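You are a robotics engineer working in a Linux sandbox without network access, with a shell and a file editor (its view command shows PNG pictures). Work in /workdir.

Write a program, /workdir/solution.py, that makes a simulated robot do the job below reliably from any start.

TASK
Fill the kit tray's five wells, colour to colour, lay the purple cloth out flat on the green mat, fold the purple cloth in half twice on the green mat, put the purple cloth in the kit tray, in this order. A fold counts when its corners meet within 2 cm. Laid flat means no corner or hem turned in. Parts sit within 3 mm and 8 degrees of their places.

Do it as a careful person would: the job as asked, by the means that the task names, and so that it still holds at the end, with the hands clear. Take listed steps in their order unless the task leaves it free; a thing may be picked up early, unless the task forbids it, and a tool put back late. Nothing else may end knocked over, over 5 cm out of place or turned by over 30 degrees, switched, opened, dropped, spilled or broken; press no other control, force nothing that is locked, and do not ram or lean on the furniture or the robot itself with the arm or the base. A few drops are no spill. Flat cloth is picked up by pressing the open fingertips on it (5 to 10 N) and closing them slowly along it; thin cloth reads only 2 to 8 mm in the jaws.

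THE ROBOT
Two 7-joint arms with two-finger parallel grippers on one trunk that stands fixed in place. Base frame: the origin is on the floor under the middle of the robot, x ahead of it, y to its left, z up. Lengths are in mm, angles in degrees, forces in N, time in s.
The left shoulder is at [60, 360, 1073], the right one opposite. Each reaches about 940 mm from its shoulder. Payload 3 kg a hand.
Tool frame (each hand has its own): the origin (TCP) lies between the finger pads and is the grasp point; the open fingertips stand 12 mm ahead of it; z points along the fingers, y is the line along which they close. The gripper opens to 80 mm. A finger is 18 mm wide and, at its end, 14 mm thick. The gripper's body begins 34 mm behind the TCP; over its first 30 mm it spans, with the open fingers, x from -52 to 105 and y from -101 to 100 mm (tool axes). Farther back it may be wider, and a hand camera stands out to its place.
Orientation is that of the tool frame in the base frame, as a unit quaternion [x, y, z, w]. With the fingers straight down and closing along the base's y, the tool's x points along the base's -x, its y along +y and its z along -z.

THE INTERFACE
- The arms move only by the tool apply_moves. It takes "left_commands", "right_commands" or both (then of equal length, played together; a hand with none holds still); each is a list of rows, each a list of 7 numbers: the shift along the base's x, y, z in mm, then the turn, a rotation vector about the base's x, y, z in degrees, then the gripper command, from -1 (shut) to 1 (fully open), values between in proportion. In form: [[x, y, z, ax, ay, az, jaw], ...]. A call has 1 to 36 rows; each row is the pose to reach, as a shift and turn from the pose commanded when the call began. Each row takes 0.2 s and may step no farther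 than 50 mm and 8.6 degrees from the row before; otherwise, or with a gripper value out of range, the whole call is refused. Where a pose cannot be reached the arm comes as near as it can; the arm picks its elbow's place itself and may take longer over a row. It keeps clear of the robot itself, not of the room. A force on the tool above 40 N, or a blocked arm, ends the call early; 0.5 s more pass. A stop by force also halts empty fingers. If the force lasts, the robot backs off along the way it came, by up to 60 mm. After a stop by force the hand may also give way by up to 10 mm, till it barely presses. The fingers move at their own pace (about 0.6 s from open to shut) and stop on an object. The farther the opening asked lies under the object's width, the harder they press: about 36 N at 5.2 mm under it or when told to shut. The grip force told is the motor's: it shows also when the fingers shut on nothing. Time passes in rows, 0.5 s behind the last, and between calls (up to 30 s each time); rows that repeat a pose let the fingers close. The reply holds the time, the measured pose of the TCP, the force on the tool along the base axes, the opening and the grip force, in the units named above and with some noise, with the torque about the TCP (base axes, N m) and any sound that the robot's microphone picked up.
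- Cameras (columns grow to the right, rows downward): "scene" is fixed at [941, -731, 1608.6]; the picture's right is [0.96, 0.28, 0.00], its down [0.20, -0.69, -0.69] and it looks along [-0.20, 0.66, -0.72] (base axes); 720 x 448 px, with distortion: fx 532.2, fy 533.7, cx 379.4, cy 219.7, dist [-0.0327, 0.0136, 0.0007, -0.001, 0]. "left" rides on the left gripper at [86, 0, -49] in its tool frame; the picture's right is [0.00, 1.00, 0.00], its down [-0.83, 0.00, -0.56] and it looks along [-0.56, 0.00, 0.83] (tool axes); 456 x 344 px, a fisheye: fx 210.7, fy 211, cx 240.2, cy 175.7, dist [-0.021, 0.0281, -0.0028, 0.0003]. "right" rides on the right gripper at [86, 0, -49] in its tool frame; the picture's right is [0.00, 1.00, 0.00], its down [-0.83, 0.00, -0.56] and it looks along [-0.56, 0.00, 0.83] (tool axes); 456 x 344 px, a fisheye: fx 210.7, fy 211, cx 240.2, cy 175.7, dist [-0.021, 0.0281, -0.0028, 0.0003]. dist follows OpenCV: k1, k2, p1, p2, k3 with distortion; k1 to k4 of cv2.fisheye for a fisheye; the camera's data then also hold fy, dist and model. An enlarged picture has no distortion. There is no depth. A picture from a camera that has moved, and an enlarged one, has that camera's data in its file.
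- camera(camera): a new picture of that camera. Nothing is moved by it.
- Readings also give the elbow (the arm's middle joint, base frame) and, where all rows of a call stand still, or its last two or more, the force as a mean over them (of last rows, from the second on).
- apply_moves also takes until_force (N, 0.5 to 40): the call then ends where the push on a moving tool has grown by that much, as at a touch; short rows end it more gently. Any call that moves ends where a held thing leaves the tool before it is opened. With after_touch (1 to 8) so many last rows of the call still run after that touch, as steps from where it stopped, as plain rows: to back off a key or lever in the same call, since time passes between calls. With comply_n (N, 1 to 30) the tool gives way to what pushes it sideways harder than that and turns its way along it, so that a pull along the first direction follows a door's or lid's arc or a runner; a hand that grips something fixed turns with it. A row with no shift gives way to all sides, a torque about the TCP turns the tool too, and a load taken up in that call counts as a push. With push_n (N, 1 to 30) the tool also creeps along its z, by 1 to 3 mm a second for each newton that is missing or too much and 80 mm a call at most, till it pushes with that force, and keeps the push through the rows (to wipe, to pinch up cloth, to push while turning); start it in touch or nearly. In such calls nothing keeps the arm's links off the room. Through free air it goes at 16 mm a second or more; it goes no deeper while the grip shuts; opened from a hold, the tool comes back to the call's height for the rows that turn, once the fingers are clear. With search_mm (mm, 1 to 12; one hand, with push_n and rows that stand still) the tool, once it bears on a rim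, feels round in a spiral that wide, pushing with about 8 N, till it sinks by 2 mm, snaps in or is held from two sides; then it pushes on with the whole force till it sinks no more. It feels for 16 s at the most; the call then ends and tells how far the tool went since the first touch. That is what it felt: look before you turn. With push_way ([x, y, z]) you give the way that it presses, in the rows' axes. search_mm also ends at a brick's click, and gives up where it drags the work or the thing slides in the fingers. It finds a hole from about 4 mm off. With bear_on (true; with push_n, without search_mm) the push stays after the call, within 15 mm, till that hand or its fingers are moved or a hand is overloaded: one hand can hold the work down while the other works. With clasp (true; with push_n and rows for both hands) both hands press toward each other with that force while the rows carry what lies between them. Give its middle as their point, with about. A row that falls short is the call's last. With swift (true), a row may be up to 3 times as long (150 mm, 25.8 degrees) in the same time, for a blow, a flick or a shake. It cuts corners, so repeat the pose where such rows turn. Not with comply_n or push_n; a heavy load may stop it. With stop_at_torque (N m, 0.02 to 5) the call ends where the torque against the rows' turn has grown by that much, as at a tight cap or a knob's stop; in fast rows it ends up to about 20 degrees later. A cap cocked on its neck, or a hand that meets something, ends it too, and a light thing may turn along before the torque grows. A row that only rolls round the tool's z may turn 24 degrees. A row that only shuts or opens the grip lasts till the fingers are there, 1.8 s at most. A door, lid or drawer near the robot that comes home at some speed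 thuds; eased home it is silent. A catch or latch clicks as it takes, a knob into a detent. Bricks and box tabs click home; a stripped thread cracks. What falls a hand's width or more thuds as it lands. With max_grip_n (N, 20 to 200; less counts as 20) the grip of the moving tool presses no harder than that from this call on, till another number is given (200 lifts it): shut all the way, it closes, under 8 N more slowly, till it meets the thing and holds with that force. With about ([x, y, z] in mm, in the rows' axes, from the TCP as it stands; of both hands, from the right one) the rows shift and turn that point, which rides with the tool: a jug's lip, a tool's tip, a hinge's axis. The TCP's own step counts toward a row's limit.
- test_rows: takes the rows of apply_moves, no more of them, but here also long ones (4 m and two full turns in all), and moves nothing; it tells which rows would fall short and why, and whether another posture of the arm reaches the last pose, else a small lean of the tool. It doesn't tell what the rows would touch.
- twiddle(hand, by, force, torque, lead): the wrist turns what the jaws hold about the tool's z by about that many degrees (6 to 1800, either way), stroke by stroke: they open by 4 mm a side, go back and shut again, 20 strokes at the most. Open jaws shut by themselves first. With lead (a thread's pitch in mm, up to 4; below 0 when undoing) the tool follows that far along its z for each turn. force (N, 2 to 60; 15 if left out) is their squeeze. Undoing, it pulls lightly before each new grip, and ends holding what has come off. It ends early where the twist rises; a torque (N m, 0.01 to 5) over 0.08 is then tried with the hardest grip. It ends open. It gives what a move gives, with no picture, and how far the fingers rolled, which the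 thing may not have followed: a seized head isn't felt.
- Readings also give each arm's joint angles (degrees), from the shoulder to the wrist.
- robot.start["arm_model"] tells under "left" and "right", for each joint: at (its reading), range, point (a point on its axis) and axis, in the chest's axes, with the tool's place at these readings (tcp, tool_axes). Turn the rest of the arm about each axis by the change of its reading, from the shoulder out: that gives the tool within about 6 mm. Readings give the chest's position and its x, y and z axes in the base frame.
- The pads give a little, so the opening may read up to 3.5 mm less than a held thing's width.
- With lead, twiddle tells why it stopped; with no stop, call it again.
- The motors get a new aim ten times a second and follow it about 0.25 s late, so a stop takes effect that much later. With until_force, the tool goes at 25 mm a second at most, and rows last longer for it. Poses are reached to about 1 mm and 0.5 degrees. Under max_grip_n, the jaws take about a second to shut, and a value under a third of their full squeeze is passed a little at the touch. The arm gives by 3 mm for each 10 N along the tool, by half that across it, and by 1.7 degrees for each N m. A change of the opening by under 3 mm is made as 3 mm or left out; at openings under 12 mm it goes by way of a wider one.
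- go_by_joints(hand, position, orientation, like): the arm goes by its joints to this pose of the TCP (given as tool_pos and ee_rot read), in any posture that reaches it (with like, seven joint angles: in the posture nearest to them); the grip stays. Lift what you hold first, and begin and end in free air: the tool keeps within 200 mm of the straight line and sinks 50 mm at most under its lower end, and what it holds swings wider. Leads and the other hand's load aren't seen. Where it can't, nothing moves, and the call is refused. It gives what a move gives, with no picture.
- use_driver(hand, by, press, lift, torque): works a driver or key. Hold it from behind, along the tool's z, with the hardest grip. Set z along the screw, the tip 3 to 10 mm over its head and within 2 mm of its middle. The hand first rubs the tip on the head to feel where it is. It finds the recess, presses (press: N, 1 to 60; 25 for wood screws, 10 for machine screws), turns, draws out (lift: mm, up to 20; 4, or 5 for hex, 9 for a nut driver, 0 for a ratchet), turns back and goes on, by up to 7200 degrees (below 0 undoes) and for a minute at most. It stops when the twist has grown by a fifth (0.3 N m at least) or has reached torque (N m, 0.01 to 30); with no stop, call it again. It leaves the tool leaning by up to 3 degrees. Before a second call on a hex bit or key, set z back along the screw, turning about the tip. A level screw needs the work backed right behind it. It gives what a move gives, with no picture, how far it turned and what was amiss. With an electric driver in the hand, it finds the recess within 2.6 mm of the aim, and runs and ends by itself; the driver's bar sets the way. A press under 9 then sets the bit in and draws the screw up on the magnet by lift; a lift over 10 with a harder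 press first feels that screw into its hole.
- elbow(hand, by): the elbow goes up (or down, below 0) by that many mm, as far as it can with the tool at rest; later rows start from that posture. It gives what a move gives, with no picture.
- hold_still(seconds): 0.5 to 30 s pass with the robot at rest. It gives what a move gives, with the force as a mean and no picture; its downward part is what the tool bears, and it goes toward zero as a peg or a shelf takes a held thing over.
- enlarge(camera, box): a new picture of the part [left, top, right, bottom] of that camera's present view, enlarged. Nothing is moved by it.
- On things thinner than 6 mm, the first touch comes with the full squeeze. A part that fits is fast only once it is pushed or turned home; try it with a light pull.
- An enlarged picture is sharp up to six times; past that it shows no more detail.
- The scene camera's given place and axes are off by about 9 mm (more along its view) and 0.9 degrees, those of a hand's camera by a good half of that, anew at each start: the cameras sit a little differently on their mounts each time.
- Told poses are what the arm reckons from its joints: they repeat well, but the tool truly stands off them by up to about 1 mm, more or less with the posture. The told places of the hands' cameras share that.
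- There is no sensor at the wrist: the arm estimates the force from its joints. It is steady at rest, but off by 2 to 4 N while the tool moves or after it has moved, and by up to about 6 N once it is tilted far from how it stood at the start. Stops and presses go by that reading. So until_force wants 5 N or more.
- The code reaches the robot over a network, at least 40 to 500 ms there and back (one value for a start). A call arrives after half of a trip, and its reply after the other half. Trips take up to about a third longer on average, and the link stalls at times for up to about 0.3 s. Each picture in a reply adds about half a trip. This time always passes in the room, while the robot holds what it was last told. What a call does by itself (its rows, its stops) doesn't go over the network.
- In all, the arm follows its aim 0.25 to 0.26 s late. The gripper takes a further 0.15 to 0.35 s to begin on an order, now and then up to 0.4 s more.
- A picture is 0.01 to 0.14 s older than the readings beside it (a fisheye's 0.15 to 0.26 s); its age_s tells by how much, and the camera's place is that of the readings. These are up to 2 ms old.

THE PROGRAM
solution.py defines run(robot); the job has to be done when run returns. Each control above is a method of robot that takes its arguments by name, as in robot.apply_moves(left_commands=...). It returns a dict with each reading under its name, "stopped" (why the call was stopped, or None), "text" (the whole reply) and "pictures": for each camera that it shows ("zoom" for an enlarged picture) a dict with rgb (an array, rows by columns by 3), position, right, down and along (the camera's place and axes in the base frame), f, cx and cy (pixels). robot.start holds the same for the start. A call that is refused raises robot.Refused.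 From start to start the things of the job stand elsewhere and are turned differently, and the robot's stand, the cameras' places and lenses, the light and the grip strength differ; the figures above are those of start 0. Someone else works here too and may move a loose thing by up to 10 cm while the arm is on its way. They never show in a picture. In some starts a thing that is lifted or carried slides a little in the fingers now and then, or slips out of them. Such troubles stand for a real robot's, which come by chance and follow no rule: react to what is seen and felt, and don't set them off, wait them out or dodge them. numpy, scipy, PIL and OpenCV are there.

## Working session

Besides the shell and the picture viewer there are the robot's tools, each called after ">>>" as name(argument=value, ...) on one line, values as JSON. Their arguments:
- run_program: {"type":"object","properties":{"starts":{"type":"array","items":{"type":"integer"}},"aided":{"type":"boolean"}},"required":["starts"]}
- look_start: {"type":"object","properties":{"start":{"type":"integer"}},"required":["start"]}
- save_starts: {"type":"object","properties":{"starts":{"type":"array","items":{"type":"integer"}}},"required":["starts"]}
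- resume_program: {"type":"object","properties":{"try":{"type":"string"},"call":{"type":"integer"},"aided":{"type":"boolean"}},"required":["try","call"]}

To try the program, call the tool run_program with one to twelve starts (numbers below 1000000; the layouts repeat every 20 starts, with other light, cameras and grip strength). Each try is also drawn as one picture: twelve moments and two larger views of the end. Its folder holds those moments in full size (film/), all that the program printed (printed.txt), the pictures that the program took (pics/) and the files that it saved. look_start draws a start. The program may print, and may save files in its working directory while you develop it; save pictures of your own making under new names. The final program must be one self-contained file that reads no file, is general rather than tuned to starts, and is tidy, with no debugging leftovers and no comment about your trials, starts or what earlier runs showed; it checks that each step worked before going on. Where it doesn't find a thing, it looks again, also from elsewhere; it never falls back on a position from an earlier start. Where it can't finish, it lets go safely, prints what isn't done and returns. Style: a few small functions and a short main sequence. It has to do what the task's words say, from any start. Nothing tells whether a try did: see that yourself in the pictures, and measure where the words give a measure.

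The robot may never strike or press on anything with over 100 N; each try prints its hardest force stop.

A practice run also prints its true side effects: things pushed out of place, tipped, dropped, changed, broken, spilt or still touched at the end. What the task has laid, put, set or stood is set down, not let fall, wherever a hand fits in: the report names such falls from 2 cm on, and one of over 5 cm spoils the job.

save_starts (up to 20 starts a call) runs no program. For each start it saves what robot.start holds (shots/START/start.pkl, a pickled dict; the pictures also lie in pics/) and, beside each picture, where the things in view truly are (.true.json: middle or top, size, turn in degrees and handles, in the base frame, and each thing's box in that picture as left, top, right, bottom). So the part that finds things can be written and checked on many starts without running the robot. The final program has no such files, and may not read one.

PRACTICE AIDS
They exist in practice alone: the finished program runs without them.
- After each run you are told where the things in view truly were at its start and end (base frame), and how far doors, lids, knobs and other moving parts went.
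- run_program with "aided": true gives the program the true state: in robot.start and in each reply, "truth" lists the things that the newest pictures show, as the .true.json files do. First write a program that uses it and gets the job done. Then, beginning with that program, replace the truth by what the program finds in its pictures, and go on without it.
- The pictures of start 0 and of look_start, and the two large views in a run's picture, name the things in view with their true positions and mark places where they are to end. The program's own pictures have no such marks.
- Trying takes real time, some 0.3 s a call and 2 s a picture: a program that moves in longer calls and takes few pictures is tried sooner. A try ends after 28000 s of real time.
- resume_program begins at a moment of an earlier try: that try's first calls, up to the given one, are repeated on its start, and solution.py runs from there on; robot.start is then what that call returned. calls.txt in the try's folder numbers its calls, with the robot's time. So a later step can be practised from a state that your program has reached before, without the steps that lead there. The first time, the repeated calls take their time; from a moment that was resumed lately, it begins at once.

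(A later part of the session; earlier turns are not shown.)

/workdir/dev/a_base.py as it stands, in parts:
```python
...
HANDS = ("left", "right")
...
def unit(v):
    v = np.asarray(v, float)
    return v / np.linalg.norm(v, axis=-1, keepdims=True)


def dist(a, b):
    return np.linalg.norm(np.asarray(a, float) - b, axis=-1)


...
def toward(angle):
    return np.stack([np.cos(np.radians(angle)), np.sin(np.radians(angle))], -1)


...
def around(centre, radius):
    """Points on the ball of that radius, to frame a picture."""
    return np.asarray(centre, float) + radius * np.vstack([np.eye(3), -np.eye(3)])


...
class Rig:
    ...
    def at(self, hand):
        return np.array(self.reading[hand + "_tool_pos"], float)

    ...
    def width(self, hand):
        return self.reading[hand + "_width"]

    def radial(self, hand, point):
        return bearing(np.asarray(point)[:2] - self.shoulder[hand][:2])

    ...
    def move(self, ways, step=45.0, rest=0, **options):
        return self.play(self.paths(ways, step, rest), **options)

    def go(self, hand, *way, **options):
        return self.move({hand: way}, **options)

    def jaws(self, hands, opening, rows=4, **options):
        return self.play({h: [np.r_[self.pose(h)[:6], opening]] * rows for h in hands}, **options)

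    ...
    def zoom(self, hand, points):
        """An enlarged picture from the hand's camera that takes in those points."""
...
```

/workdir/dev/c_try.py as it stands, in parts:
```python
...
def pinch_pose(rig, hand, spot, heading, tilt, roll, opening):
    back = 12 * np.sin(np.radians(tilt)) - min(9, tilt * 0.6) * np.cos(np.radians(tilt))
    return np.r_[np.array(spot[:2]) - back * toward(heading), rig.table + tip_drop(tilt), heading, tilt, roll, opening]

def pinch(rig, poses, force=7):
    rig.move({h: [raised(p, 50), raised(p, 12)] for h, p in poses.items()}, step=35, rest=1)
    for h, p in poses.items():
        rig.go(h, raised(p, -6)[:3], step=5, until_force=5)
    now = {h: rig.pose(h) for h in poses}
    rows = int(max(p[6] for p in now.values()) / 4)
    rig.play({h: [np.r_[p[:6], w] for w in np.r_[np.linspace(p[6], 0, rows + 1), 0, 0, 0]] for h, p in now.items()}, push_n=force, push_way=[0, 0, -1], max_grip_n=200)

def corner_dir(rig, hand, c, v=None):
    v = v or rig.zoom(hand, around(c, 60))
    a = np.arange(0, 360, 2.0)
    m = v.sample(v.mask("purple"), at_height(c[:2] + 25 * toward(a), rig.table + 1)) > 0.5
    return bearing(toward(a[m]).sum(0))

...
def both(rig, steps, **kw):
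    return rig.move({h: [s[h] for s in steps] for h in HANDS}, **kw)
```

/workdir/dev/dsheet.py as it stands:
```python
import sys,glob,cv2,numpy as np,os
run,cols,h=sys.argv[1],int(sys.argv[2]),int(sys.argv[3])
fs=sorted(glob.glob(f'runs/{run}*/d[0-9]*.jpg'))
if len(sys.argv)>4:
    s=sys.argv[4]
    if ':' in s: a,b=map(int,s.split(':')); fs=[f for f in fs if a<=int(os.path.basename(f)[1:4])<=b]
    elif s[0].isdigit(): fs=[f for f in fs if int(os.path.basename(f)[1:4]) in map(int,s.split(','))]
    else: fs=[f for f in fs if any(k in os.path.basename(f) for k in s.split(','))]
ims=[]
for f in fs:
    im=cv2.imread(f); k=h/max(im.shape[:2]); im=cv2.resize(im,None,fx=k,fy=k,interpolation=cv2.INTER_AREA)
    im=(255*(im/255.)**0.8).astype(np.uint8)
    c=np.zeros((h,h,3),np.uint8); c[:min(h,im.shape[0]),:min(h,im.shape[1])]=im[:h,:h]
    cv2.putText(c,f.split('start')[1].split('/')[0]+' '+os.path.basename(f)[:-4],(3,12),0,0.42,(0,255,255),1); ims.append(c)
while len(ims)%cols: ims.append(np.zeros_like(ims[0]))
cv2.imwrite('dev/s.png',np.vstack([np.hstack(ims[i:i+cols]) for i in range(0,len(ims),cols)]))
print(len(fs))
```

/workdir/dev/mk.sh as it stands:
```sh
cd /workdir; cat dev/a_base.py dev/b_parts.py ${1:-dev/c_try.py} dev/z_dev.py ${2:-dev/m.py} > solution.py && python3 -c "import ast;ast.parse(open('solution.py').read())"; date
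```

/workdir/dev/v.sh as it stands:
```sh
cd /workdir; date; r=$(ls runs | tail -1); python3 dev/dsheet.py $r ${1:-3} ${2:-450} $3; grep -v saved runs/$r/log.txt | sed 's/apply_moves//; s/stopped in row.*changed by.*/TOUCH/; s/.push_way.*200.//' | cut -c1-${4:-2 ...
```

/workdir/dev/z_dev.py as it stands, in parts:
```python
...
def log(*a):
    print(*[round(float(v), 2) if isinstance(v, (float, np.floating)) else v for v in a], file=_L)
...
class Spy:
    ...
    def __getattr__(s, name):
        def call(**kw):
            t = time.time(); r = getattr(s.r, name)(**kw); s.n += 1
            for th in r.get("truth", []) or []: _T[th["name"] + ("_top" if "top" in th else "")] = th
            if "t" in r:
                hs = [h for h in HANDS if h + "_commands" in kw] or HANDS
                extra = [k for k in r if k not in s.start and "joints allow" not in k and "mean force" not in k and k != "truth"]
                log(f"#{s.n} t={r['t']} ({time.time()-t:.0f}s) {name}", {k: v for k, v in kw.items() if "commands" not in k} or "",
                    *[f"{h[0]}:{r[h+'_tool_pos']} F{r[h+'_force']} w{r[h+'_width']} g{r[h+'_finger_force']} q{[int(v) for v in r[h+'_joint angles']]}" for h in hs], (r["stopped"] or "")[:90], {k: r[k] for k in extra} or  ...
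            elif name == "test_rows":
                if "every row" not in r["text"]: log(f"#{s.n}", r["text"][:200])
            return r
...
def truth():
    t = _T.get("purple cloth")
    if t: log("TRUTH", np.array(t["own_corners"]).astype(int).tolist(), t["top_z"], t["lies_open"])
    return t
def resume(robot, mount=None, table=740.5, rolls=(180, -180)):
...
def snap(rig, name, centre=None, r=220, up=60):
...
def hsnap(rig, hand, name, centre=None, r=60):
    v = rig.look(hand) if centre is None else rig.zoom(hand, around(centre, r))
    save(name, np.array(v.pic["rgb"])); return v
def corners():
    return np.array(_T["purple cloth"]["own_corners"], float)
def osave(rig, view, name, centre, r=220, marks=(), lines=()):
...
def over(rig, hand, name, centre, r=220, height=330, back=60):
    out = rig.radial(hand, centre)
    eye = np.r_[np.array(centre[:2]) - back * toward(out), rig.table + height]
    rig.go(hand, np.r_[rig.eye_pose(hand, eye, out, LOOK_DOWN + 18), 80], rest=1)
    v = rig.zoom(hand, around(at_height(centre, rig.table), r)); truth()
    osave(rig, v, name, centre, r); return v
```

>>> resume_program(try="021_start0", call=137, aided=true)

```text
start 0: the program ran to its end; ended at 255 s after 24 calls; force stops 0; side effects: kit cloth is still touched; picture: runs/022_start0/film.png
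truly, at the start (base frame, mm): air bulb middle [661.0, -312.0, 784.0], turned -93.0 degrees; pocket spray middle [574.0, -82.0, 790.0], turned -85.0 degrees; gel pot middle [602.0, -9.0, 763.0], turned -107.0 degrees; key brush middle [567.0, -243.0, 781.0], turned -90.0 degrees; lens pen middle [606.0, -135.0, 773.0], turned -105.0 degrees; purple cloth middle [796.0, -354.0, 760.0], its own corners [[742.0, -428.0, 742.0], [810.0, -381.0, 741.0], [921.0, -359.0, 741.0], [690.0, -273.0, 741.0]], 31% lying open; green mat top [885.0, 360.0, 740.0], turned -90.0 degrees; kit tray top [745.0, -110.0, 744.0], turned -90.0 degrees; kit tray middle [776.0, -110.0, 753.0], turned -90.0 degrees; portable drive middle [660.0, -510.0, 748.0], turned -86.0 degrees
truly, at the end (base frame, mm): air bulb middle [871.0, -35.0, 788.0], turned -46.0 degrees; pocket spray middle [871.0, -82.0, 794.0], turned -65.0 degrees; gel pot middle [872.0, -123.0, 767.0], turned -28.0 degrees; key brush middle [871.0, -164.0, 785.0], turned -50.0 degrees; lens pen middle [871.0, -196.0, 777.0], turned -117.0 degrees; purple cloth middle [788.0, 189.0, 764.0], its own corners [[752.0, 309.0, 741.0], [762.0, 311.0, 802.0], [709.0, 101.0, 741.0], [735.0, 27.0, 741.0]], 41% lying open; green mat top [885.0, 360.0, 740.0], turned -90.0 degrees; kit tray top [745.0, -110.0, 744.0], turned -90.0 degrees; blue t-shirt middle [804.0, 554.0, 786.0], its own corners (two of the hem, then the upper outer ends) [[902.0, 510.0, 742.0], [870.0, 529.0, 741.0], [901.0, 593.0, 770.0], [900.0, 579.0, 744.0]], the middle of its top edge [745.0, 575.0, 819.0], 12% lying open; kit tray middle [776.0, -110.0, 753.0], turned -90.0 degrees
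truly, parts that move: flat mailing box left front ear turns from 90 (shut) to 0 (open) degrees: -0 at the start, -0 to -0 on the way, -0 at the end; flat mailing box left side turns from 90 (shut) to 0 (open) degrees: 0 at the start, 0 to 0 on the way, 0 at the end; flat mailing box left back ear turns from 90 (shut) to 0 (open) degrees: 0 at the start, 0 to 0 on the way, 0 at the end; flat mailing box left lid wing turns from 90 (shut) to 0 (open) degrees: 0 at the start, 0 to 0 on the way, 0 at the end
```

```bash
cd /workdir && sh dev/v.sh 3 450 1:99 210
```

```text
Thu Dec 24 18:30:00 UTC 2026
9
resumed {'left': array([ 499.8 ,  380.4 , 1059.8 ,   -0.  ,   33.92,  180.  ,   80.  ]), 'right': array([ 699.1 , -300.2 , 1145.  ,  -10.48,   25.65, -180.25,    2.5 ])}
#3 t=226.7 (19s)   l:[499.8, 329.8, 1000.0] F[0.2, 1.2, -0.6] w80.0 g0.0 q[13, -20, -7, 162, 27, 9, -40] r:[650.4, -0.2, 1220.1] F[3.9, -0.3, 0.1] w2.6 g24.6 q[-38, 34, 87, 95, -45, 56, -158]  
#4 t=229.9 (11s)   l:[559.9, 230.2, 929.8] F[0.7, -0.6, 1.1] w80.0 g0.0 q[71, 8, -62, 142, 101, 39, -132]  
#6 t=233.0 (9s)   l:[439.9, 29.8, 930.0] F[-1.0, -0.3, -0.3] w80.0 g0.0 q[127, 41, -74, 132, 163, 0, -107]  
TRUTH [[701, -46, 934], [671, 74, 956], [615, -46, 1114], [646, 14, 1083]] 1228.0 0.15
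#8 t=235.1 (8s)   l:[593.3, 102.8, 969.8] F[-2.6, -0.2, -2.2] w80.0 g0.0 q[112, 59, -81, 135, 154, 37, -100]  
#10 t=237.4 (6s)   l:[674.7, 64.6, 980.3] F[-1.5, 0.5, -1.4] w80.0 g0.0 q[98, 62, -76, 117, 150, 34, -95]  
#12 t=239.2 (5s)  {'max_grip_n': 200} l:[674.6, 64.7, 980.3] F[-1.5, 0.4, -1.5] w2.8 g36.2 q[98, 62, -76, 117, 150, 34, -95]  
TRUTH [[695, -38, 932], [674, 68, 952], [615, -43, 1112], [649, 17, 1083]] 1228.0 0.14
#14 t=242.6 (14s)   l:[599.5, 280.1, 1089.8] F[-2.7, -0.4, -0.6] w2.8 g35.6 q[108, 45, -109, 135, 79, 52, -69] r:[599.8, 39.8, 1090.4] F[1.1, 0.4, -0.4] w2.5 g24.4 q[-34, 34, 79, 111, -55, 40, -144]  
TRUTH [[616, 308, 963], [586, 290, 1067], [572, 88, 962], [612, 33, 953]] 1117.0 0.2
#17 t=244.7 (9s)  {'until_force': 5} l:[600.2, 294.9, 1090.1] F[-0.9, -3.5, 0.4] w2.8 g36.1 q[107, 44, -110, 135, 79, 53, -71] r:[599.2, 24.6, 1090.9] F[1.8, 3.6, -1.1] w2.6 g24.9 q[-38, 33, 81, 113, -55, 39, -
TRUTH [[614, 305, 958], [587, 304, 1067], [580, 94, 973], [624, 17, 953]] 1112.0 0.19
#19 t=249.8 (21s)   l:[779.6, 299.6, 819.4] F[-1.5, -0.2, 1.3] w2.8 g36.1 q[52, 68, -61, 93, 87, 51, -66] r:[780.8, 40.2, 818.2] F[1.7, 0.6, 0.9] w2.6 g24.9 q[-2, 72, 46, 69, -71, 32, -147]  
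TRUTH [[747, 300, 741], [762, 311, 802], [710, 86, 741], [727, 15, 741]] 842.0 0.32
#21 t=251.4 (5s)   r:[780.8, 40.2, 819.5] F[1.4, 0.6, 0.9] w39.6 g0.0 q[-2, 71, 45, 70, -72, 32, -146]  
#22 t=253.0 (6s)   r:[760.8, 10.1, 919.0] F[1.4, 1.0, 0.1] w39.6 g0.0 q[-12, 58, 52, 84, -68, 34, -146]  
#23 t=255.2 (8s)   r:[556.9, 62.9, 992.7] F[3.4, 1.1, -0.4] w77.5 g0.1 q[-21, 31, 59, 117, -122, 13, -81]  
TRUTH [[752, 309, 741], [762, 311, 802], [709, 101, 741], [735, 27, 741]] 842.0 0.41
```

View /workdir/dev/s.png

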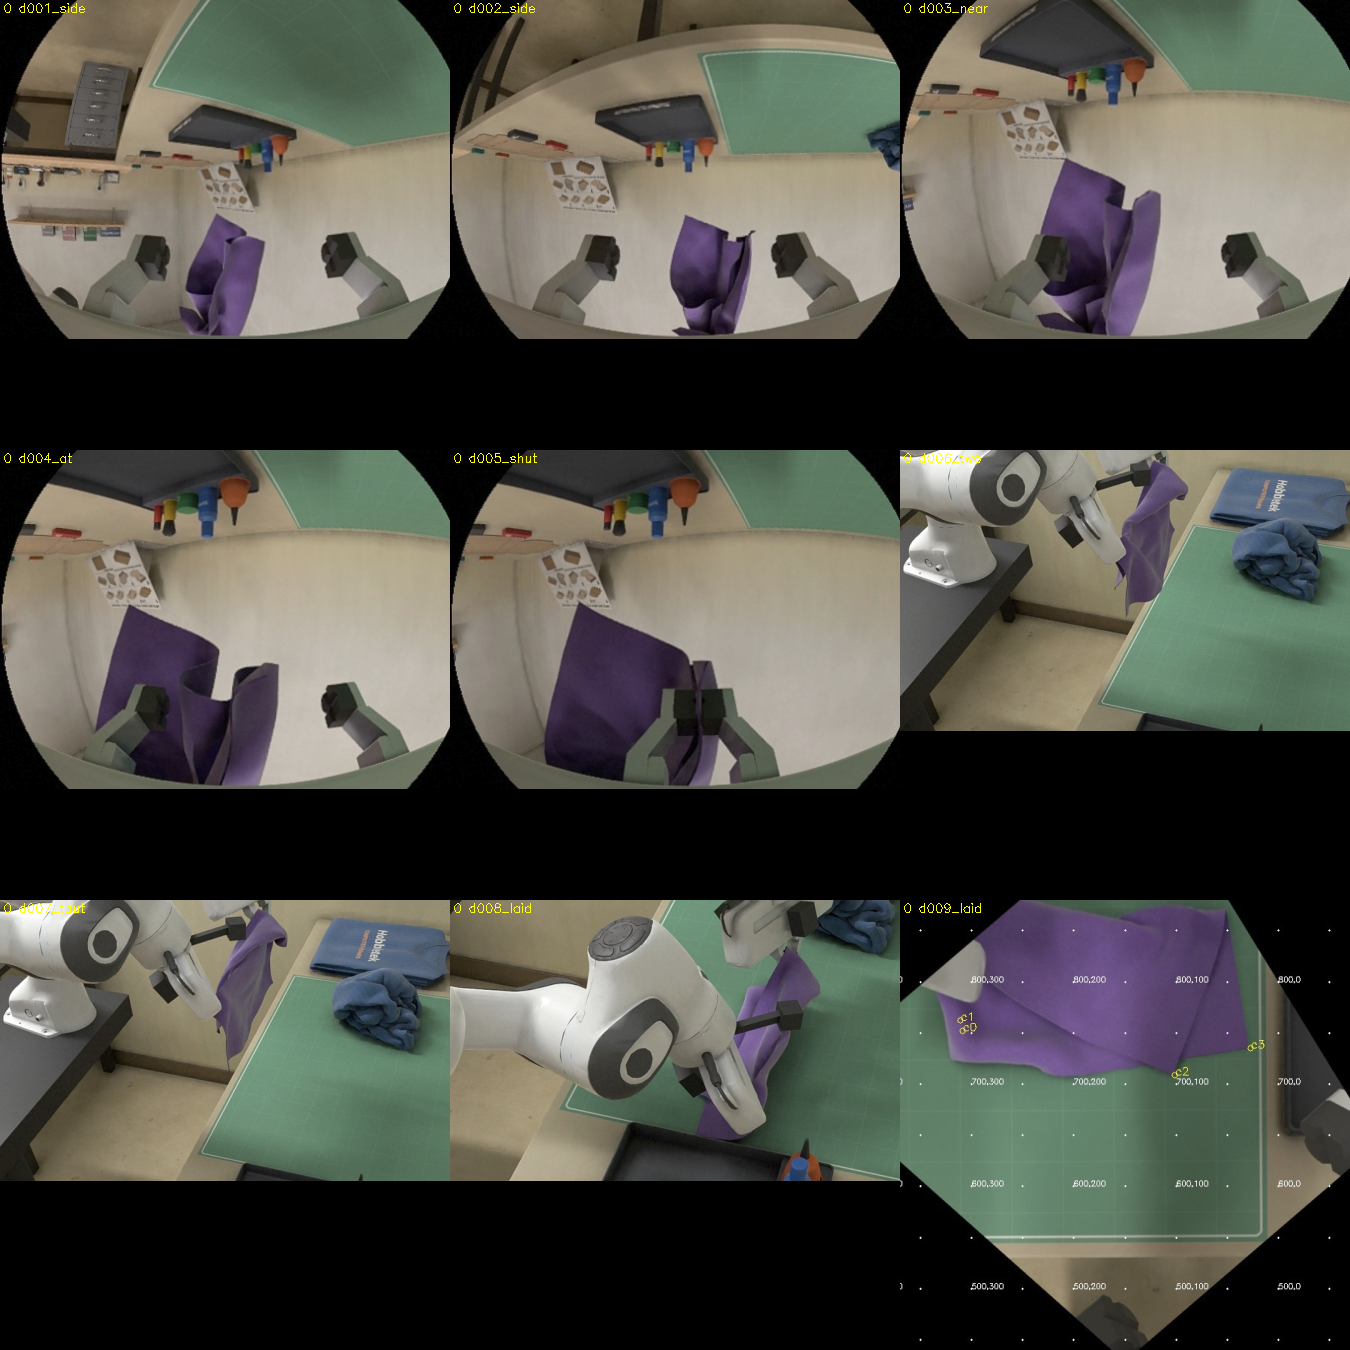

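```bash
cd /workdir && cat > dev/m.py <<'E'
def run(robot):
    rig = resume(robot, {"right": [-0.85, 3.86, -9.58, -0.41, -0.13, -0.04]})
    rig.opening["right"] = 0
    rig.move({"right": [[650, 0, 1220, 30, 15, -10]], "left": [[500, 330, 1000, -20, 30, 0, 80]]}, step=35, rest=3)
    rig.go("left", [560, 260, 930, -55, 50], rest=3)
    hsnap(rig, "left", "side")
    truth()
    c = corners(); tip = min(c, key=lambda p: p[2])
    up = unit(rig.at("right") - tip); h = rig.radial("left", tip)
    g = tip + 25 * up + np.r_[3 * toward(h), 0]
    rig.go("left", np.r_[g - np.r_[90 * toward(h), 10], h, 65], rest=1)
    rig.go("left", g, step=20, rest=1)
    hsnap(rig, "left", "at")
    rig.jaws(["left"], 0, rows=5, max_grip_n=200)
    hsnap(rig, "left", "shut"); truth()
    rig.move({"left": [[600, 240, 1000, -25, 45], [600, 280, 1090, -25, 35]], "right": [[620, 20, 1170, 30, 15], [600, 30, 1090, 30, 15]]}, step=30, rest=1)
    rig.move({"left": [[600, 350, 1090]], "right": [[600, -40, 1090]]}, step=5, until_force=5)
    snap(rig, "taut", [600, 160], 150, 380)
    l, r = rig.at("left")[1], rig.at("right")[1]; half = (l - r) / 2 - 6; y = 170
    rig.move({"left": [[500, y + half, 1060, -25, 30], [560, y + half, 1000], [760, y + half, 830, -25, 20]],
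              "right": [[500, y - half, 1060, 30, 15], [560, y - half, 1000], [760, y - half, 830, 30, 20]]}, step=25, rest=1)
    snap(rig, "laid", [680, 170], 180, 100)
    rig.jaws(["right"], 40)
    rig.go("right", rig.at("right") + [-20, -30, 100], [560, 0, 980, 35, 5, 0, 80], rest=1)
    osave(rig, rig.zoom("right", around([700, 170, 740], 220)), "laid", [700, 170]); truth()
E
sh dev/mk.sh
```

```text
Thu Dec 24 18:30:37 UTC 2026
```

>>> resume_program(try="021_start0", call=137, aided=true)

```text
start 0: the program ran to its end; ended at 252 s after 19 calls; force stops 0; side effects: kit cloth is still touched; picture: runs/023_start0/film.png
truly, at the start (base frame, mm): air bulb middle [661.0, -312.0, 784.0], turned -93.0 degrees; pocket spray middle [574.0, -82.0, 790.0], turned -85.0 degrees; gel pot middle [602.0, -9.0, 763.0], turned -107.0 degrees; key brush middle [567.0, -243.0, 781.0], turned -90.0 degrees; lens pen middle [606.0, -135.0, 773.0], turned -105.0 degrees; purple cloth middle [796.0, -354.0, 760.0], its own corners [[742.0, -428.0, 742.0], [810.0, -381.0, 741.0], [921.0, -359.0, 741.0], [690.0, -273.0, 741.0]], 31% lying open; green mat top [885.0, 360.0, 740.0], turned -90.0 degrees; kit tray top [745.0, -110.0, 744.0], turned -90.0 degrees; kit tray middle [776.0, -110.0, 753.0], turned -90.0 degrees; portable drive middle [660.0, -510.0, 748.0], turned -86.0 degrees
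truly, at the end (base frame, mm): air bulb middle [871.0, -35.0, 788.0], turned -46.0 degrees; pocket spray middle [871.0, -82.0, 794.0], turned -65.0 degrees; gel pot middle [872.0, -123.0, 767.0], turned -28.0 degrees; key brush middle [871.0, -164.0, 785.0], turned -50.0 degrees; lens pen middle [871.0, -196.0, 777.0], turned -117.0 degrees; purple cloth middle [746.0, 170.0, 762.0], its own corners [[739.0, 317.0, 821.0], [602.0, 221.0, 756.0], [779.0, 65.0, 741.0], [755.0, 132.0, 741.0]], 48% lying open; green mat top [885.0, 360.0, 740.0], turned -90.0 degrees; kit tray top [745.0, -110.0, 744.0], turned -90.0 degrees; blue t-shirt middle [804.0, 554.0, 786.0], its own corners (two of the hem, then the upper outer ends) [[902.0, 510.0, 742.0], [870.0, 529.0, 741.0], [901.0, 593.0, 770.0], [900.0, 579.0, 744.0]], the middle of its top edge [745.0, 575.0, 819.0], 12% lying open; kit tray middle [776.0, -110.0, 753.0], turned -90.0 degrees
```

```bash
cd /workdir && sh dev/v.sh 3 400 1:99 210
```

```text
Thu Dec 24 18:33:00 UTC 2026
6
resumed {'left': array([ 499.8 ,  380.4 , 1059.8 ,   -0.  ,   33.92,  180.  ,   80.  ]), 'right': array([ 699.1 , -300.2 , 1145.  ,  -10.48,   25.65, -180.25,    2.5 ])}
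#3 t=227.1 (16s)   l:[499.8, 329.8, 1000.2] F[0.5, -0.5, 0.0] w80.0 g0.0 q[13, -20, -6, 162, 27, 9, -40] r:[650.1, -0.0, 1220.3] F[0.8, -0.9, -0.1] w2.5 g24.3 q[-13, 23, 58, 80, -24, 71, 3]  
#4 t=230.3 (8s)   l:[559.6, 259.6, 930.0] F[-2.4, 1.3, -0.1] w80.0 g0.0 q[66, 6, -61, 143, 97, 40, -132]  
TRUTH [[580, 52, 923], [600, -66, 932], [688, 46, 1092], [680, 21, 1078]] 1226.0 0.16
#6 t=233.3 (8s)   l:[511.7, 92.8, 937.1] F[-0.3, -1.5, -0.7] w80.0 g0.0 q[124, 54, -82, 147, 163, 41, -112]  
#7 t=235.5 (5s)   l:[587.7, 46.2, 946.3] F[-2.3, -0.2, -1.7] w80.0 g0.0 q[110, 57, -76, 130, 158, 37, -108]  
#9 t=237.2 (3s)  {'max_grip_n': 200} l:[587.7, 46.4, 946.2] F[-1.3, -1.2, -2.4] w1.9 g35.9 q[110, 56, -76, 130, 158, 37, -107]  
TRUTH [[580, 51, 923], [593, -45, 930], [689, 44, 1091], [680, 18, 1078]] 1226.0 0.14
#11 t=240.6 (12s)   l:[600.0, 280.1, 1090.8] F[-1.1, -0.5, -1.8] w2.0 g36.0 q[111, 40, -110, 135, 75, 48, -68] r:[599.8, 30.0, 1090.2] F[0.9, 0.2, -0.4] w2.5 g24.3 q[-16, 21, 58, 103, -25, 52, 12]  
#12 t=242.6 (8s)  {'until_force': 5} l:[600.3, 297.5, 1089.4] F[-2.5, -3.1, -1.7] w2.2 g35.6 q[109, 39, -111, 136, 75, 48, -70] r:[600.0, 11.7, 1090.2] F[0.5, 3.4, 0.3] w2.5 g24.1 q[-20, 19, 61, 105, -24, 51, 1
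TRUTH [[582, 306, 1074], [583, 188, 876], [666, 26, 960], [605, 98, 982]] 1119.0 0.13
#15 t=247.9 (16s)   l:[759.7, 307.4, 830.6] F[-2.1, -0.1, 0.7] w2.0 g36.1 q[52, 61, -58, 99, 85, 48, -68] r:[760.1, 32.8, 829.3] F[1.6, 1.2, 0.1] w2.5 g24.7 q[4, 62, 34, 73, -47, 36, 13]  
TRUTH [[739, 317, 821], [604, 210, 756], [778, 64, 741], [750, 115, 741]] 858.0 0.39
#17 t=249.4 (5s)   r:[760.3, 32.3, 830.5] F[1.2, 0.5, -1.2] w40.5 g0.0 q[4, 62, 35, 73, -47, 36, 13]  
#18 t=252.2 (6s)   r:[560.2, -0.0, 979.2] F[0.7, 0.5, 0.0] w77.5 g0.1 q[-16, 25, 56, 113, -27, 50, 19]  
TRUTH [[739, 317, 821], [602, 221, 756], [779, 65, 741], [755, 132, 741]] 854.0 0.48
```

View /workdir/dev/s.png

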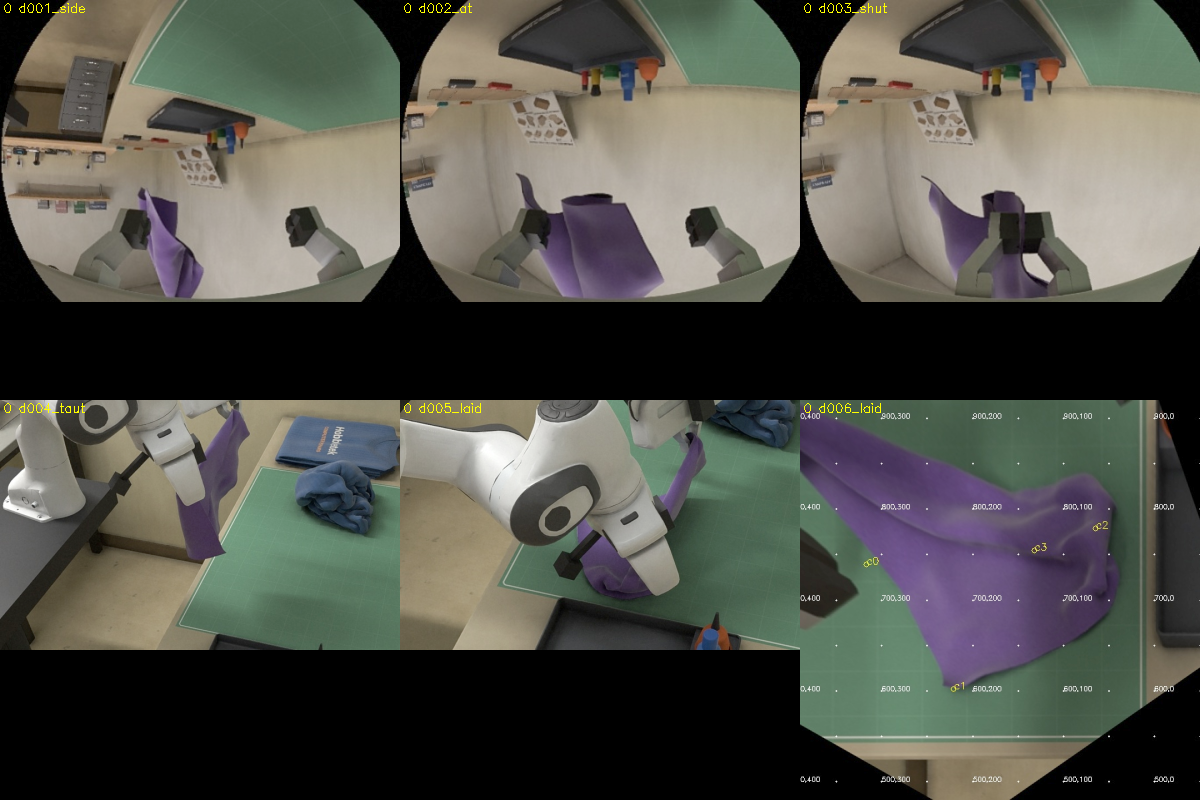

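```bash
cd /workdir && cat > dev/m.py <<'E'
def run(robot):
    rig = resume(robot, {"right": [-0.85, 3.86, -9.58, -0.41, -0.13, -0.04]}, rolls=(0, 0))
    rig.opening["left"] = 0
    rig.go("left", [770, 340, 800], step=20, rest=2)
    snap(rig, "room", [680, 170], 180, 100)
    c = corners()[1]
    spot = c[:2] + 30 * toward(-22)
    p = pinch_pose(rig, "right", spot, 10, 15, 0, 38)
    pinch(rig, {"right": p})
    hsnap(rig, "right", "pinched")
    rig.move({"left": [[750, 320, 860], [620, 290, 1090, -10, 20]], "right": [[620, 150, 860], [620, 70, 1090, 10, 20]]}, step=30, rest=1)
    rig.move({"left": [[620, 330, 1090]], "right": [[620, 30, 1090]]}, step=5, until_force=5)
    snap(rig, "taut", [600, 160], 150, 380)
    l, r = rig.at("left")[1], rig.at("right")[1]; half = (l - r) / 2 - 5; y = 180
    def P(x, z, t): return {"left": [x, y + half, z, -5, 15], "right": [x, y - half, z, 20, t]}
    both(rig, [P(820, 1060, 40)], step=30, rest=3)
    snap(rig, "far", [800, 160], 150, 380)
    both(rig, [P(820, 1010, 40), P(700, 880, 25)], step=20, rest=1)
    snap(rig, "half", [720, 180], 180, 150)
    both(rig, [P(590, 775, 10)], step=20, rest=1)
    snap(rig, "laid", [720, 180], 180, 100)
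    rig.jaws(HANDS, 30)
    rig.move({"right": [rig.at("right") + [-30, -20, 70], [560, -200, 1000, 0, 10, 0, 80]], "left": [rig.at("left") + [-30, 20, 70], [560, 250, 1000, -10, 15, 90, 80]]})
    over(rig, "left", "laid", [710, 180], 220, 380, 0)
E
sh dev/mk.sh
```

```text
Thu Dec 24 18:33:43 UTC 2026
```

>>> resume_program(try="023_start0", call=155, aided=true)

```text
start 0: the program ran to its end; ended at 290 s after 22 calls; force stops 0; side effects: none; picture: runs/024_start0/film.png
truly, at the start (base frame, mm): air bulb middle [661.0, -312.0, 784.0], turned -93.0 degrees; pocket spray middle [574.0, -82.0, 790.0], turned -85.0 degrees; gel pot middle [602.0, -9.0, 763.0], turned -107.0 degrees; key brush middle [567.0, -243.0, 781.0], turned -90.0 degrees; lens pen middle [606.0, -135.0, 773.0], turned -105.0 degrees; purple cloth middle [796.0, -354.0, 760.0], its own corners [[742.0, -428.0, 742.0], [810.0, -381.0, 741.0], [921.0, -359.0, 741.0], [690.0, -273.0, 741.0]], 31% lying open; green mat top [885.0, 360.0, 740.0], turned -90.0 degrees; kit tray top [745.0, -110.0, 744.0], turned -90.0 degrees; kit tray middle [776.0, -110.0, 753.0], turned -90.0 degrees; portable drive middle [660.0, -510.0, 748.0], turned -86.0 degrees
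truly, at the end (base frame, mm): air bulb middle [871.0, -35.0, 788.0], turned -46.0 degrees; pocket spray middle [871.0, -82.0, 794.0], turned -65.0 degrees; gel pot middle [872.0, -123.0, 767.0], turned -28.0 degrees; key brush middle [871.0, -164.0, 785.0], turned -50.0 degrees; lens pen middle [871.0, -196.0, 777.0], turned -117.0 degrees; purple cloth middle [756.0, 308.0, 751.0], its own corners [[564.0, 320.0, 741.0], [848.0, 346.0, 755.0], [731.0, 348.0, 741.0], [813.0, 342.0, 754.0]], 28% lying open; green mat top [885.0, 360.0, 740.0], turned -90.0 degrees; kit tray top [745.0, -110.0, 744.0], turned -90.0 degrees; kit tray middle [776.0, -110.0, 753.0], turned -90.0 degrees; portable drive middle [660.0, -510.0, 748.0], turned -86.0 degrees; blue t-shirt middle [804.0, 554.0, 786.0], its own corners (two of the hem, then the upper outer ends) [[902.0, 510.0, 742.0], [870.0, 529.0, 741.0], [901.0, 593.0, 770.0], [900.0, 579.0, 744.0]], the middle of its top edge [745.0, 575.0, 819.0], 12% lying open
```

```bash
cd /workdir && sh dev/v.sh 4 400 1:99 210
```

```text
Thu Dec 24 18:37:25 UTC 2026
7
resumed {'left': array([759.8 , 307.7 , 830.3 , -24.74,  20.55,  -0.1 ,   2.  ]), 'right': array([560.  ,  -0.  , 979.  ,  30.99,   4.93,  -3.93,  77.5 ])}
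#3 t=254.5 (4s)   l:[770.4, 339.8, 800.6] F[-1.6, -1.5, 1.6] w1.9 g36.8 q[46, 64, -55, 95, 86, 47, -71]  
TRUTH [[750, 349, 791], [600, 227, 756], [785, 65, 741], [752, 149, 741]] 825.0 0.52
#6 t=256.5 (4s)   r:[598.4, 114.6, 887.8] F[0.4, 0.5, 1.3] w54.7 g0.1 q[9, 45, 39, 92, -43, 46, 44]  {'right hand out of reach, approached as far as the arm can': 'row 6 (row 6: the arm would meet the other arm
#7 t=258.0 (4s)  {'until_force': 5} r:[598.6, 114.5, 886.7] F[0.4, -0.3, 2.2] w37.7 g0.1 q[9, 45, 39, 92, -43, 46, 45]  {'right hand out of reach, approached as far as the arm can': 'row 2 (row 2: the arm would
#8 t=262.2 (12s)  {'push_n': 7,  r:[598.7, 114.9, 855.9] F[-0.9, 0.2, 0.7] w0.0 g27.4 q[11, 48, 37, 92, -45, 44, 46]  
#10 t=266.9 (12s)   l:[619.7, 289.7, 1090.5] F[-1.2, 1.9, -1.1] w1.9 g36.1 q[54, -9, -46, 129, -10, 37, 4] r:[619.5, 69.2, 1090.5] F[2.2, 0.6, 0.3] w0.0 g26.9 q[2, 23, 43, 95, -33, 53, 44]  
#11 t=269.3 (6s)  {'until_force': 5} l:[619.8, 318.1, 1088.8] F[-1.6, 0.4, 0.0] w1.9 g35.9 q[53, -10, -48, 130, -10, 37, 1] r:[620.4, 42.0, 1089.6] F[-0.4, -0.3, -0.8] w0.0 g27.1 q[-1, 20, 43, 100, -30, 50, 42]
TRUTH [[597, 322, 1079], [679, 324, 835], [609, 363, 741], [662, 328, 876]] 1111.0 0.13
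#13 t=272.4 (9s)   l:[820.2, 312.8, 1060.5] F[-1.5, -0.9, -0.8] w1.9 g35.9 q[34, 38, -42, 78, 30, 58, -16] r:[820.0, 46.7, 1059.3] F[1.6, -0.2, 1.6] w0.0 g26.9 q[7, 48, 32, 67, -46, 33, 30]  
TRUTH [[797, 315, 1053], [862, 336, 802], [757, 344, 741], [837, 334, 844]] 1081.0 0.14
#15 t=276.2 (11s)   l:[700.1, 313.4, 880.7] F[0.3, -1.1, -0.2] w1.9 g35.9 q[40, 32, -36, 116, 39, 26, -27] r:[699.7, 47.2, 881.0] F[2.2, 0.1, 1.7] w0.0 g27.1 q[7, 46, 28, 92, -51, 28, 43]  
TRUTH [[677, 315, 874], [884, 335, 748], [761, 350, 741], [856, 337, 760]] 901.0 0.2
#17 t=279.1 (8s)   l:[589.4, 313.0, 774.4] F[-0.5, -0.5, 0.0] w1.9 g36.3 q[30, 32, -16, 131, 62, 6, -48] r:[590.5, 47.0, 775.0] F[1.4, 0.4, -0.5] w0.0 g25.9 q[8, 49, 30, 101, -49, 32, 46]  
TRUTH [[566, 315, 767], [848, 347, 756], [731, 348, 741], [813, 342, 754]] 795.0 0.25
#19 t=280.7 (5s)   l:[589.3, 313.0, 774.3] F[-0.4, -0.7, 0.8] w29.9 g0.0 q[29, 32, -15, 131, 63, 5, -49] r:[590.3, 47.3, 774.9] F[1.0, 0.3, -0.4] w30.0 g0.0 q[8, 49, 30, 102, -49, 31, 47]  
#20 t=284.7 (6s)   l:[560.3, 250.1, 1000.1] F[-0.8, 0.3, 0.4] w78.9 g0.0 q[57, -8, -45, 142, -13, 29, -78] r:[559.7, -201.0, 999.2] F[0.2, 0.0, -2.0] w79.6 g0.0 q[-27, -3, 45, 136, 0, 37, 18]  
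#21 t=289.5 (5s)   l:[695.9, 183.2, 1022.4] F[-1.6, -0.3, -1.3] w78.9 g0.1 q[10, 15, 7, 131, 10, -19, -189]  
TRUTH [[564, 320, 741], [848, 346, 755], [731, 348, 741], [813, 342, 754]] 774.0 0.28
```

View /workdir/dev/s.png

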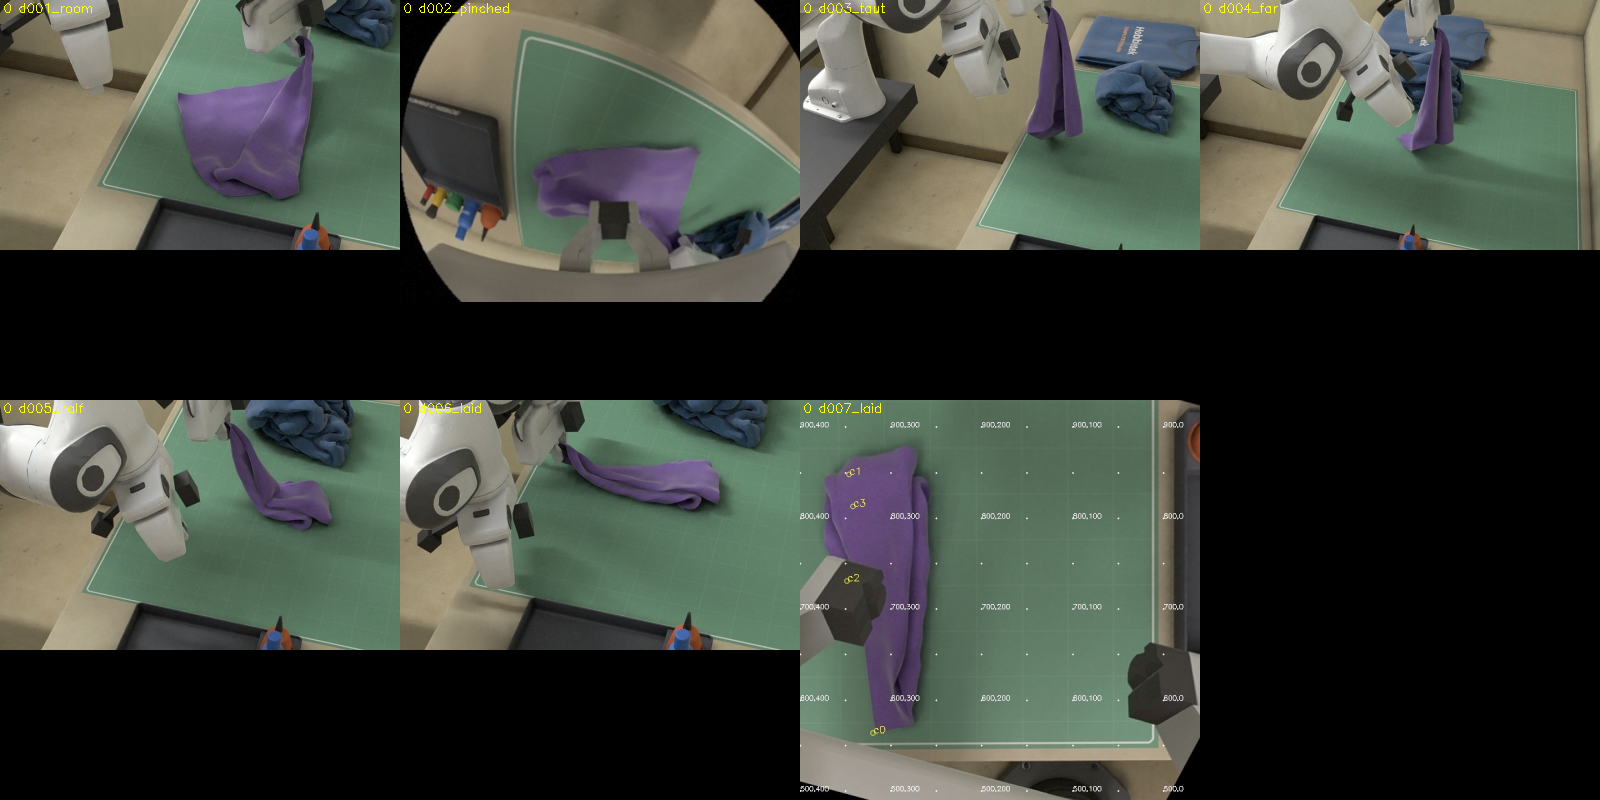

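```bash
cd /workdir && python3 - <<'E'
import re
s=open('dev/z_dev.py').read()
s=s.replace("""q{[int(v) for v in r[h+'_joint angles']]}\"""","""q{[int(v) for v in r[h+'_joint angles']]} e{[int(v) for v in r[h+'_elbow']]}\"""")
s=s.replace("""{k: r[k] for k in extra} or "")""","""{k[:22]: str(r[k])[:90] for k in extra} or "")""")
open('dev/z_dev.py','w').write(s)
E
cat > dev/v.sh <<'E'
cd /workdir; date; r=$(ls runs | tail -1); python3 dev/dsheet.py $r ${1:-3} ${2:-450} $3; grep -v -e saved -e resumed runs/$r/log.txt | sed 's/apply_moves//; s/stopped in row.*changed by.*/TOUCH/; s/.push_way.*200.//; s/ t=[0-9.]* ([0-9]*s)//; s/\([0-9]\{3\}\)\.[0-9]/\1/g; s/, /,/g; s/ g[0-9.]*//g' | { if [ -z "$Q" ]; then sed 's/ q\[[^]]*\] e\[[^]]*\]//g'; else cat; fi; } | { if [ -z "$F" ]; then sed 's/ F\[[^]]*\]//g'; else cat; fi; } | cut -c1-${4:-230}; cat runs/$r/printed.txt | tail -8
E
cat > dev/m.py <<'E'
def run(robot):
    rig = resume(robot, {"right": [-0.85, 3.86, -9.58, -0.41, -0.13, -0.04]}, rolls=(0, 0))
    rig.opening = {"left": 0, "right": 0}
    span = dist(rig.at("left"), rig.at("right")) - 10
    way = toward(-62)
    def P(A, z, t): return {"left": np.r_[A, z, -10, 8, 0], "right": np.r_[A + span * way, z, 30, t, 0]}
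    end = np.array([680, 310]); fw = toward(28)
    both(rig, [P(end - 230 * fw, 1060, 10)], step=30, rest=2)
    rig.reading = rig.robot.elbow(hand="left", by=200)
    both(rig, [P(end - 170 * fw, 980, 15), P(end, 830, 35)], step=25, rest=1)
    rig.jaws(["right"], 40)
    rig.go("right", rig.at("right") + [-20, -30, 100], [560, -60, 980, 35, 5, 0, 80], rest=1)
    rig.go("left", [690, 340, 790], step=20, rest=2)
    v = rig.zoom("right", around([640, 150, 740], 200)); truth(); osave(rig, v, "laid", [680, 170])
    c = corners()[1]; d = corner_dir(rig, "right", c, v); log("dir", d)
    spot = c[:2] + 30 * toward(d)
    p = pinch_pose(rig, "right", spot, d, 10, 0, 38)
    pinch(rig, {"right": p})
    hsnap(rig, "right", "pinched")
    if rig.width("right") < 0.5: return
    rig.move({"left": [[680, 320, 860], [620, 290, 1090, -10, 10]], "right": [[610, 100, 860], [620, 70, 1090, 10, 10]]}, step=30, rest=1)
    rig.move({"left": [[620, 330, 1090]], "right": [[620, 30, 1090]]}, step=5, until_force=5)
    snap(rig, "taut", [600, 160], 150, 380)
    l, r = rig.at("left")[1], rig.at("right")[1]; half = (l - r) / 2 - 5; y = 180
    def P(x, z, t): return {"left": [x, y + half, z, -5, 15], "right": [x, y - half, z, 20, t]}
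    both(rig, [P(820, 1060, 40)], step=30, rest=3)
    snap(rig, "far", [800, 160], 150, 380)
    both(rig, [P(820, 1010, 40), P(700, 880, 25)], step=20, rest=1)
    snap(rig, "half", [720, 180], 180, 150)
    both(rig, [P(590, 775, 10)], step=20, rest=1)
    snap(rig, "laid", [720, 180], 180, 100)
    rig.jaws(HANDS, 30)
    rig.move({"right": [rig.at("right") + [-30, -20, 70], [560, -200, 1000, 0, 10, 0, 80]], "left": [rig.at("left") + [-30, 20, 70], [560, 250, 1000, -10, 15, 90, 80]]})
    over(rig, "left", "laid", [710, 180], 220, 380, 0)
E
sh dev/mk.sh
```

```text
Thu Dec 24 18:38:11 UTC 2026
```

>>> resume_program(try="023_start0", call=149, aided=true)

```text
start 0: the program ran to its end; ended at 267 s after 13 calls; force stops 0; side effects: kit cloth is still touched; picture: runs/025_start0/film.png
truly, at the start (base frame, mm): air bulb middle [661.0, -312.0, 784.0], turned -93.0 degrees; pocket spray middle [574.0, -82.0, 790.0], turned -85.0 degrees; gel pot middle [602.0, -9.0, 763.0], turned -107.0 degrees; key brush middle [567.0, -243.0, 781.0], turned -90.0 degrees; lens pen middle [606.0, -135.0, 773.0], turned -105.0 degrees; purple cloth middle [796.0, -354.0, 760.0], its own corners [[742.0, -428.0, 742.0], [810.0, -381.0, 741.0], [921.0, -359.0, 741.0], [690.0, -273.0, 741.0]], 31% lying open; green mat top [885.0, 360.0, 740.0], turned -90.0 degrees; kit tray top [745.0, -110.0, 744.0], turned -90.0 degrees; kit tray middle [776.0, -110.0, 753.0], turned -90.0 degrees; portable drive middle [660.0, -510.0, 748.0], turned -86.0 degrees
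truly, at the end (base frame, mm): air bulb middle [871.0, -35.0, 788.0], turned -46.0 degrees; pocket spray middle [871.0, -82.0, 794.0], turned -65.0 degrees; gel pot middle [872.0, -123.0, 767.0], turned -28.0 degrees; key brush middle [871.0, -164.0, 785.0], turned -50.0 degrees; lens pen middle [871.0, -196.0, 777.0], turned -117.0 degrees; purple cloth middle [725.0, 183.0, 751.0], its own corners [[666.0, 344.0, 785.0], [580.0, 148.0, 756.0], [815.0, 97.0, 741.0], [853.0, 174.0, 741.0]], 52% lying open; green mat top [885.0, 360.0, 740.0], turned -90.0 degrees; kit tray top [745.0, -110.0, 744.0], turned -90.0 degrees; blue t-shirt middle [804.0, 554.0, 786.0], its own corners (two of the hem, then the upper outer ends) [[902.0, 510.0, 742.0], [870.0, 529.0, 741.0], [901.0, 593.0, 770.0], [900.0, 579.0, 744.0]], the middle of its top edge [745.0, 575.0, 819.0], 12% lying open; kit tray middle [776.0, -110.0, 753.0], turned -90.0 degrees
```

```bash
cd /workdir && Q=1 sh dev/v.sh 4 400 1:99 210
```

```text
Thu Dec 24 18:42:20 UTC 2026
2
#3   l:[476,202,1060] w2.0 q[124,58,-115,140,55,73,-30] e[-22,112,1268] r:[606,-42.2,1060] w2.5 q[-24,18,58,109,-20,52,13] e[217,-353,1358]  
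#4 elbow {'hand': 'left','by': 200} l:[476,202,1060] w2.0 q[161,26,-141,144,19,50,-3] e[-2,284,1384] r:[606,-42.4,1060] w2.5 q[-24,18,58,109,-20,52,13] e[217,-353,1358]  {'left hand out of reach': 'row 1'}
#5   l:[679,309,829] w1.9 q[140,-42,-135,113,-49,34,26] e[293,479,1267] r:[809,66.0,829] w2.5 q[10,70,29,60,-50,22,24] e[369,-260,1108]  
#6   r:[809,65.8,830] w40.5 q[10,70,29,60,-50,22,24] e[369,-261,1108]  
#7   r:[560,-59.8,980] w77.5 q[-26,19,60,120,-22,46,11] e[219,-361,1358]  
#8   l:[690,339,789] w1.9 q[138,-49,-136,109,-56,34,26] e[306,501,1232]  
TRUTH [[666,344,785],[579,147,757],[820,100,741],[858,175,741]] 812 0.55
dir 18.0
#10   r:[610,157,766] w37.8 q[20,63,31,75,-46,44,50] e[339,-208,1150]  
#11  {'until_force': 5} r:[611,157,755] w37.8 q[21,64,30,75,-47,43,50] e[339,-207,1144] TOUCH
#12  {'push_n': 7, r:[611,157,755] w0.0 q[21,64,30,75,-47,42,50] e[340,-206,1145]  
```

View /workdir/dev/s.png

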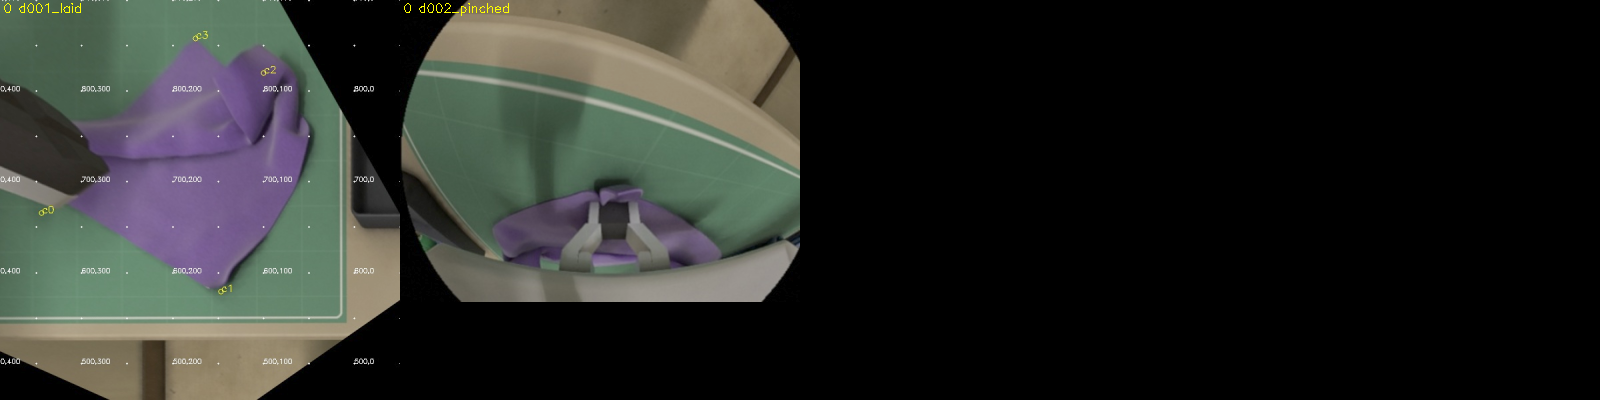

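```bash
cd /workdir && grep TRUTH runs/016_start0/log.txt runs/015_start0/log.txt | cut -c1-140; python3 - <<'E'
import cv2,glob,numpy as np
a=cv2.imread('runs/025_start0/d001_laid.jpg')[330:500,230:450]
b=cv2.imread('runs/025_start0/d002_pinched.jpg')[190:290,170:300]
c=cv2.imread('runs/022_start0/d004_at.jpg')[170:300,170:340]
d=cv2.imread('runs/024_start0/d001_room.jpg'); h,w=d.shape[:2]; d=d[int(h*.28):int(h*.6),int(w*.38):int(w*.65)]
ims=[cv2.resize(i,None,fx=330/i.shape[0],fy=330/i.shape[0],interpolation=cv2.INTER_CUBIC) for i in (a,b,c,d)]
cv2.imwrite('dev/s.png',(255*(np.hstack(ims)/255.)**.7).astype(np.uint8))
E
```

```text
runs/016_start0/log.txt:TRUTH [[742, -428, 742], [810, -381, 741], [921, -359, 741], [690, -273, 741]] 803.0 0.31
runs/016_start0/log.txt:TRUTH [[727, -442, 752], [769, -377, 741], [845, -216, 741], [570, -232, 759]] 792.0 0.5
runs/016_start0/log.txt:TRUTH [[727, -441, 753], [768, -376, 741], [840, -216, 741], [568, -227, 756]] 792.0 0.49
runs/016_start0/log.txt:TRUTH [[715, -442, 759], [760, -378, 741], [840, -216, 741], [570, -214, 768]] 793.0 0.5
runs/015_start0/log.txt:TRUTH [[742, -428, 742], [810, -381, 741], [921, -359, 741], [690, -273, 741]] 803.0 0.31
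runs/015_start0/log.txt:TRUTH [[737, -442, 743], [788, -388, 741], [856, -219, 741], [588, -307, 750]] 793.0 0.45
runs/015_start0/log.txt:TRUTH [[737, -442, 743], [788, -388, 741], [856, -219, 741], [588, -307, 750]] 793.0 0.45
```

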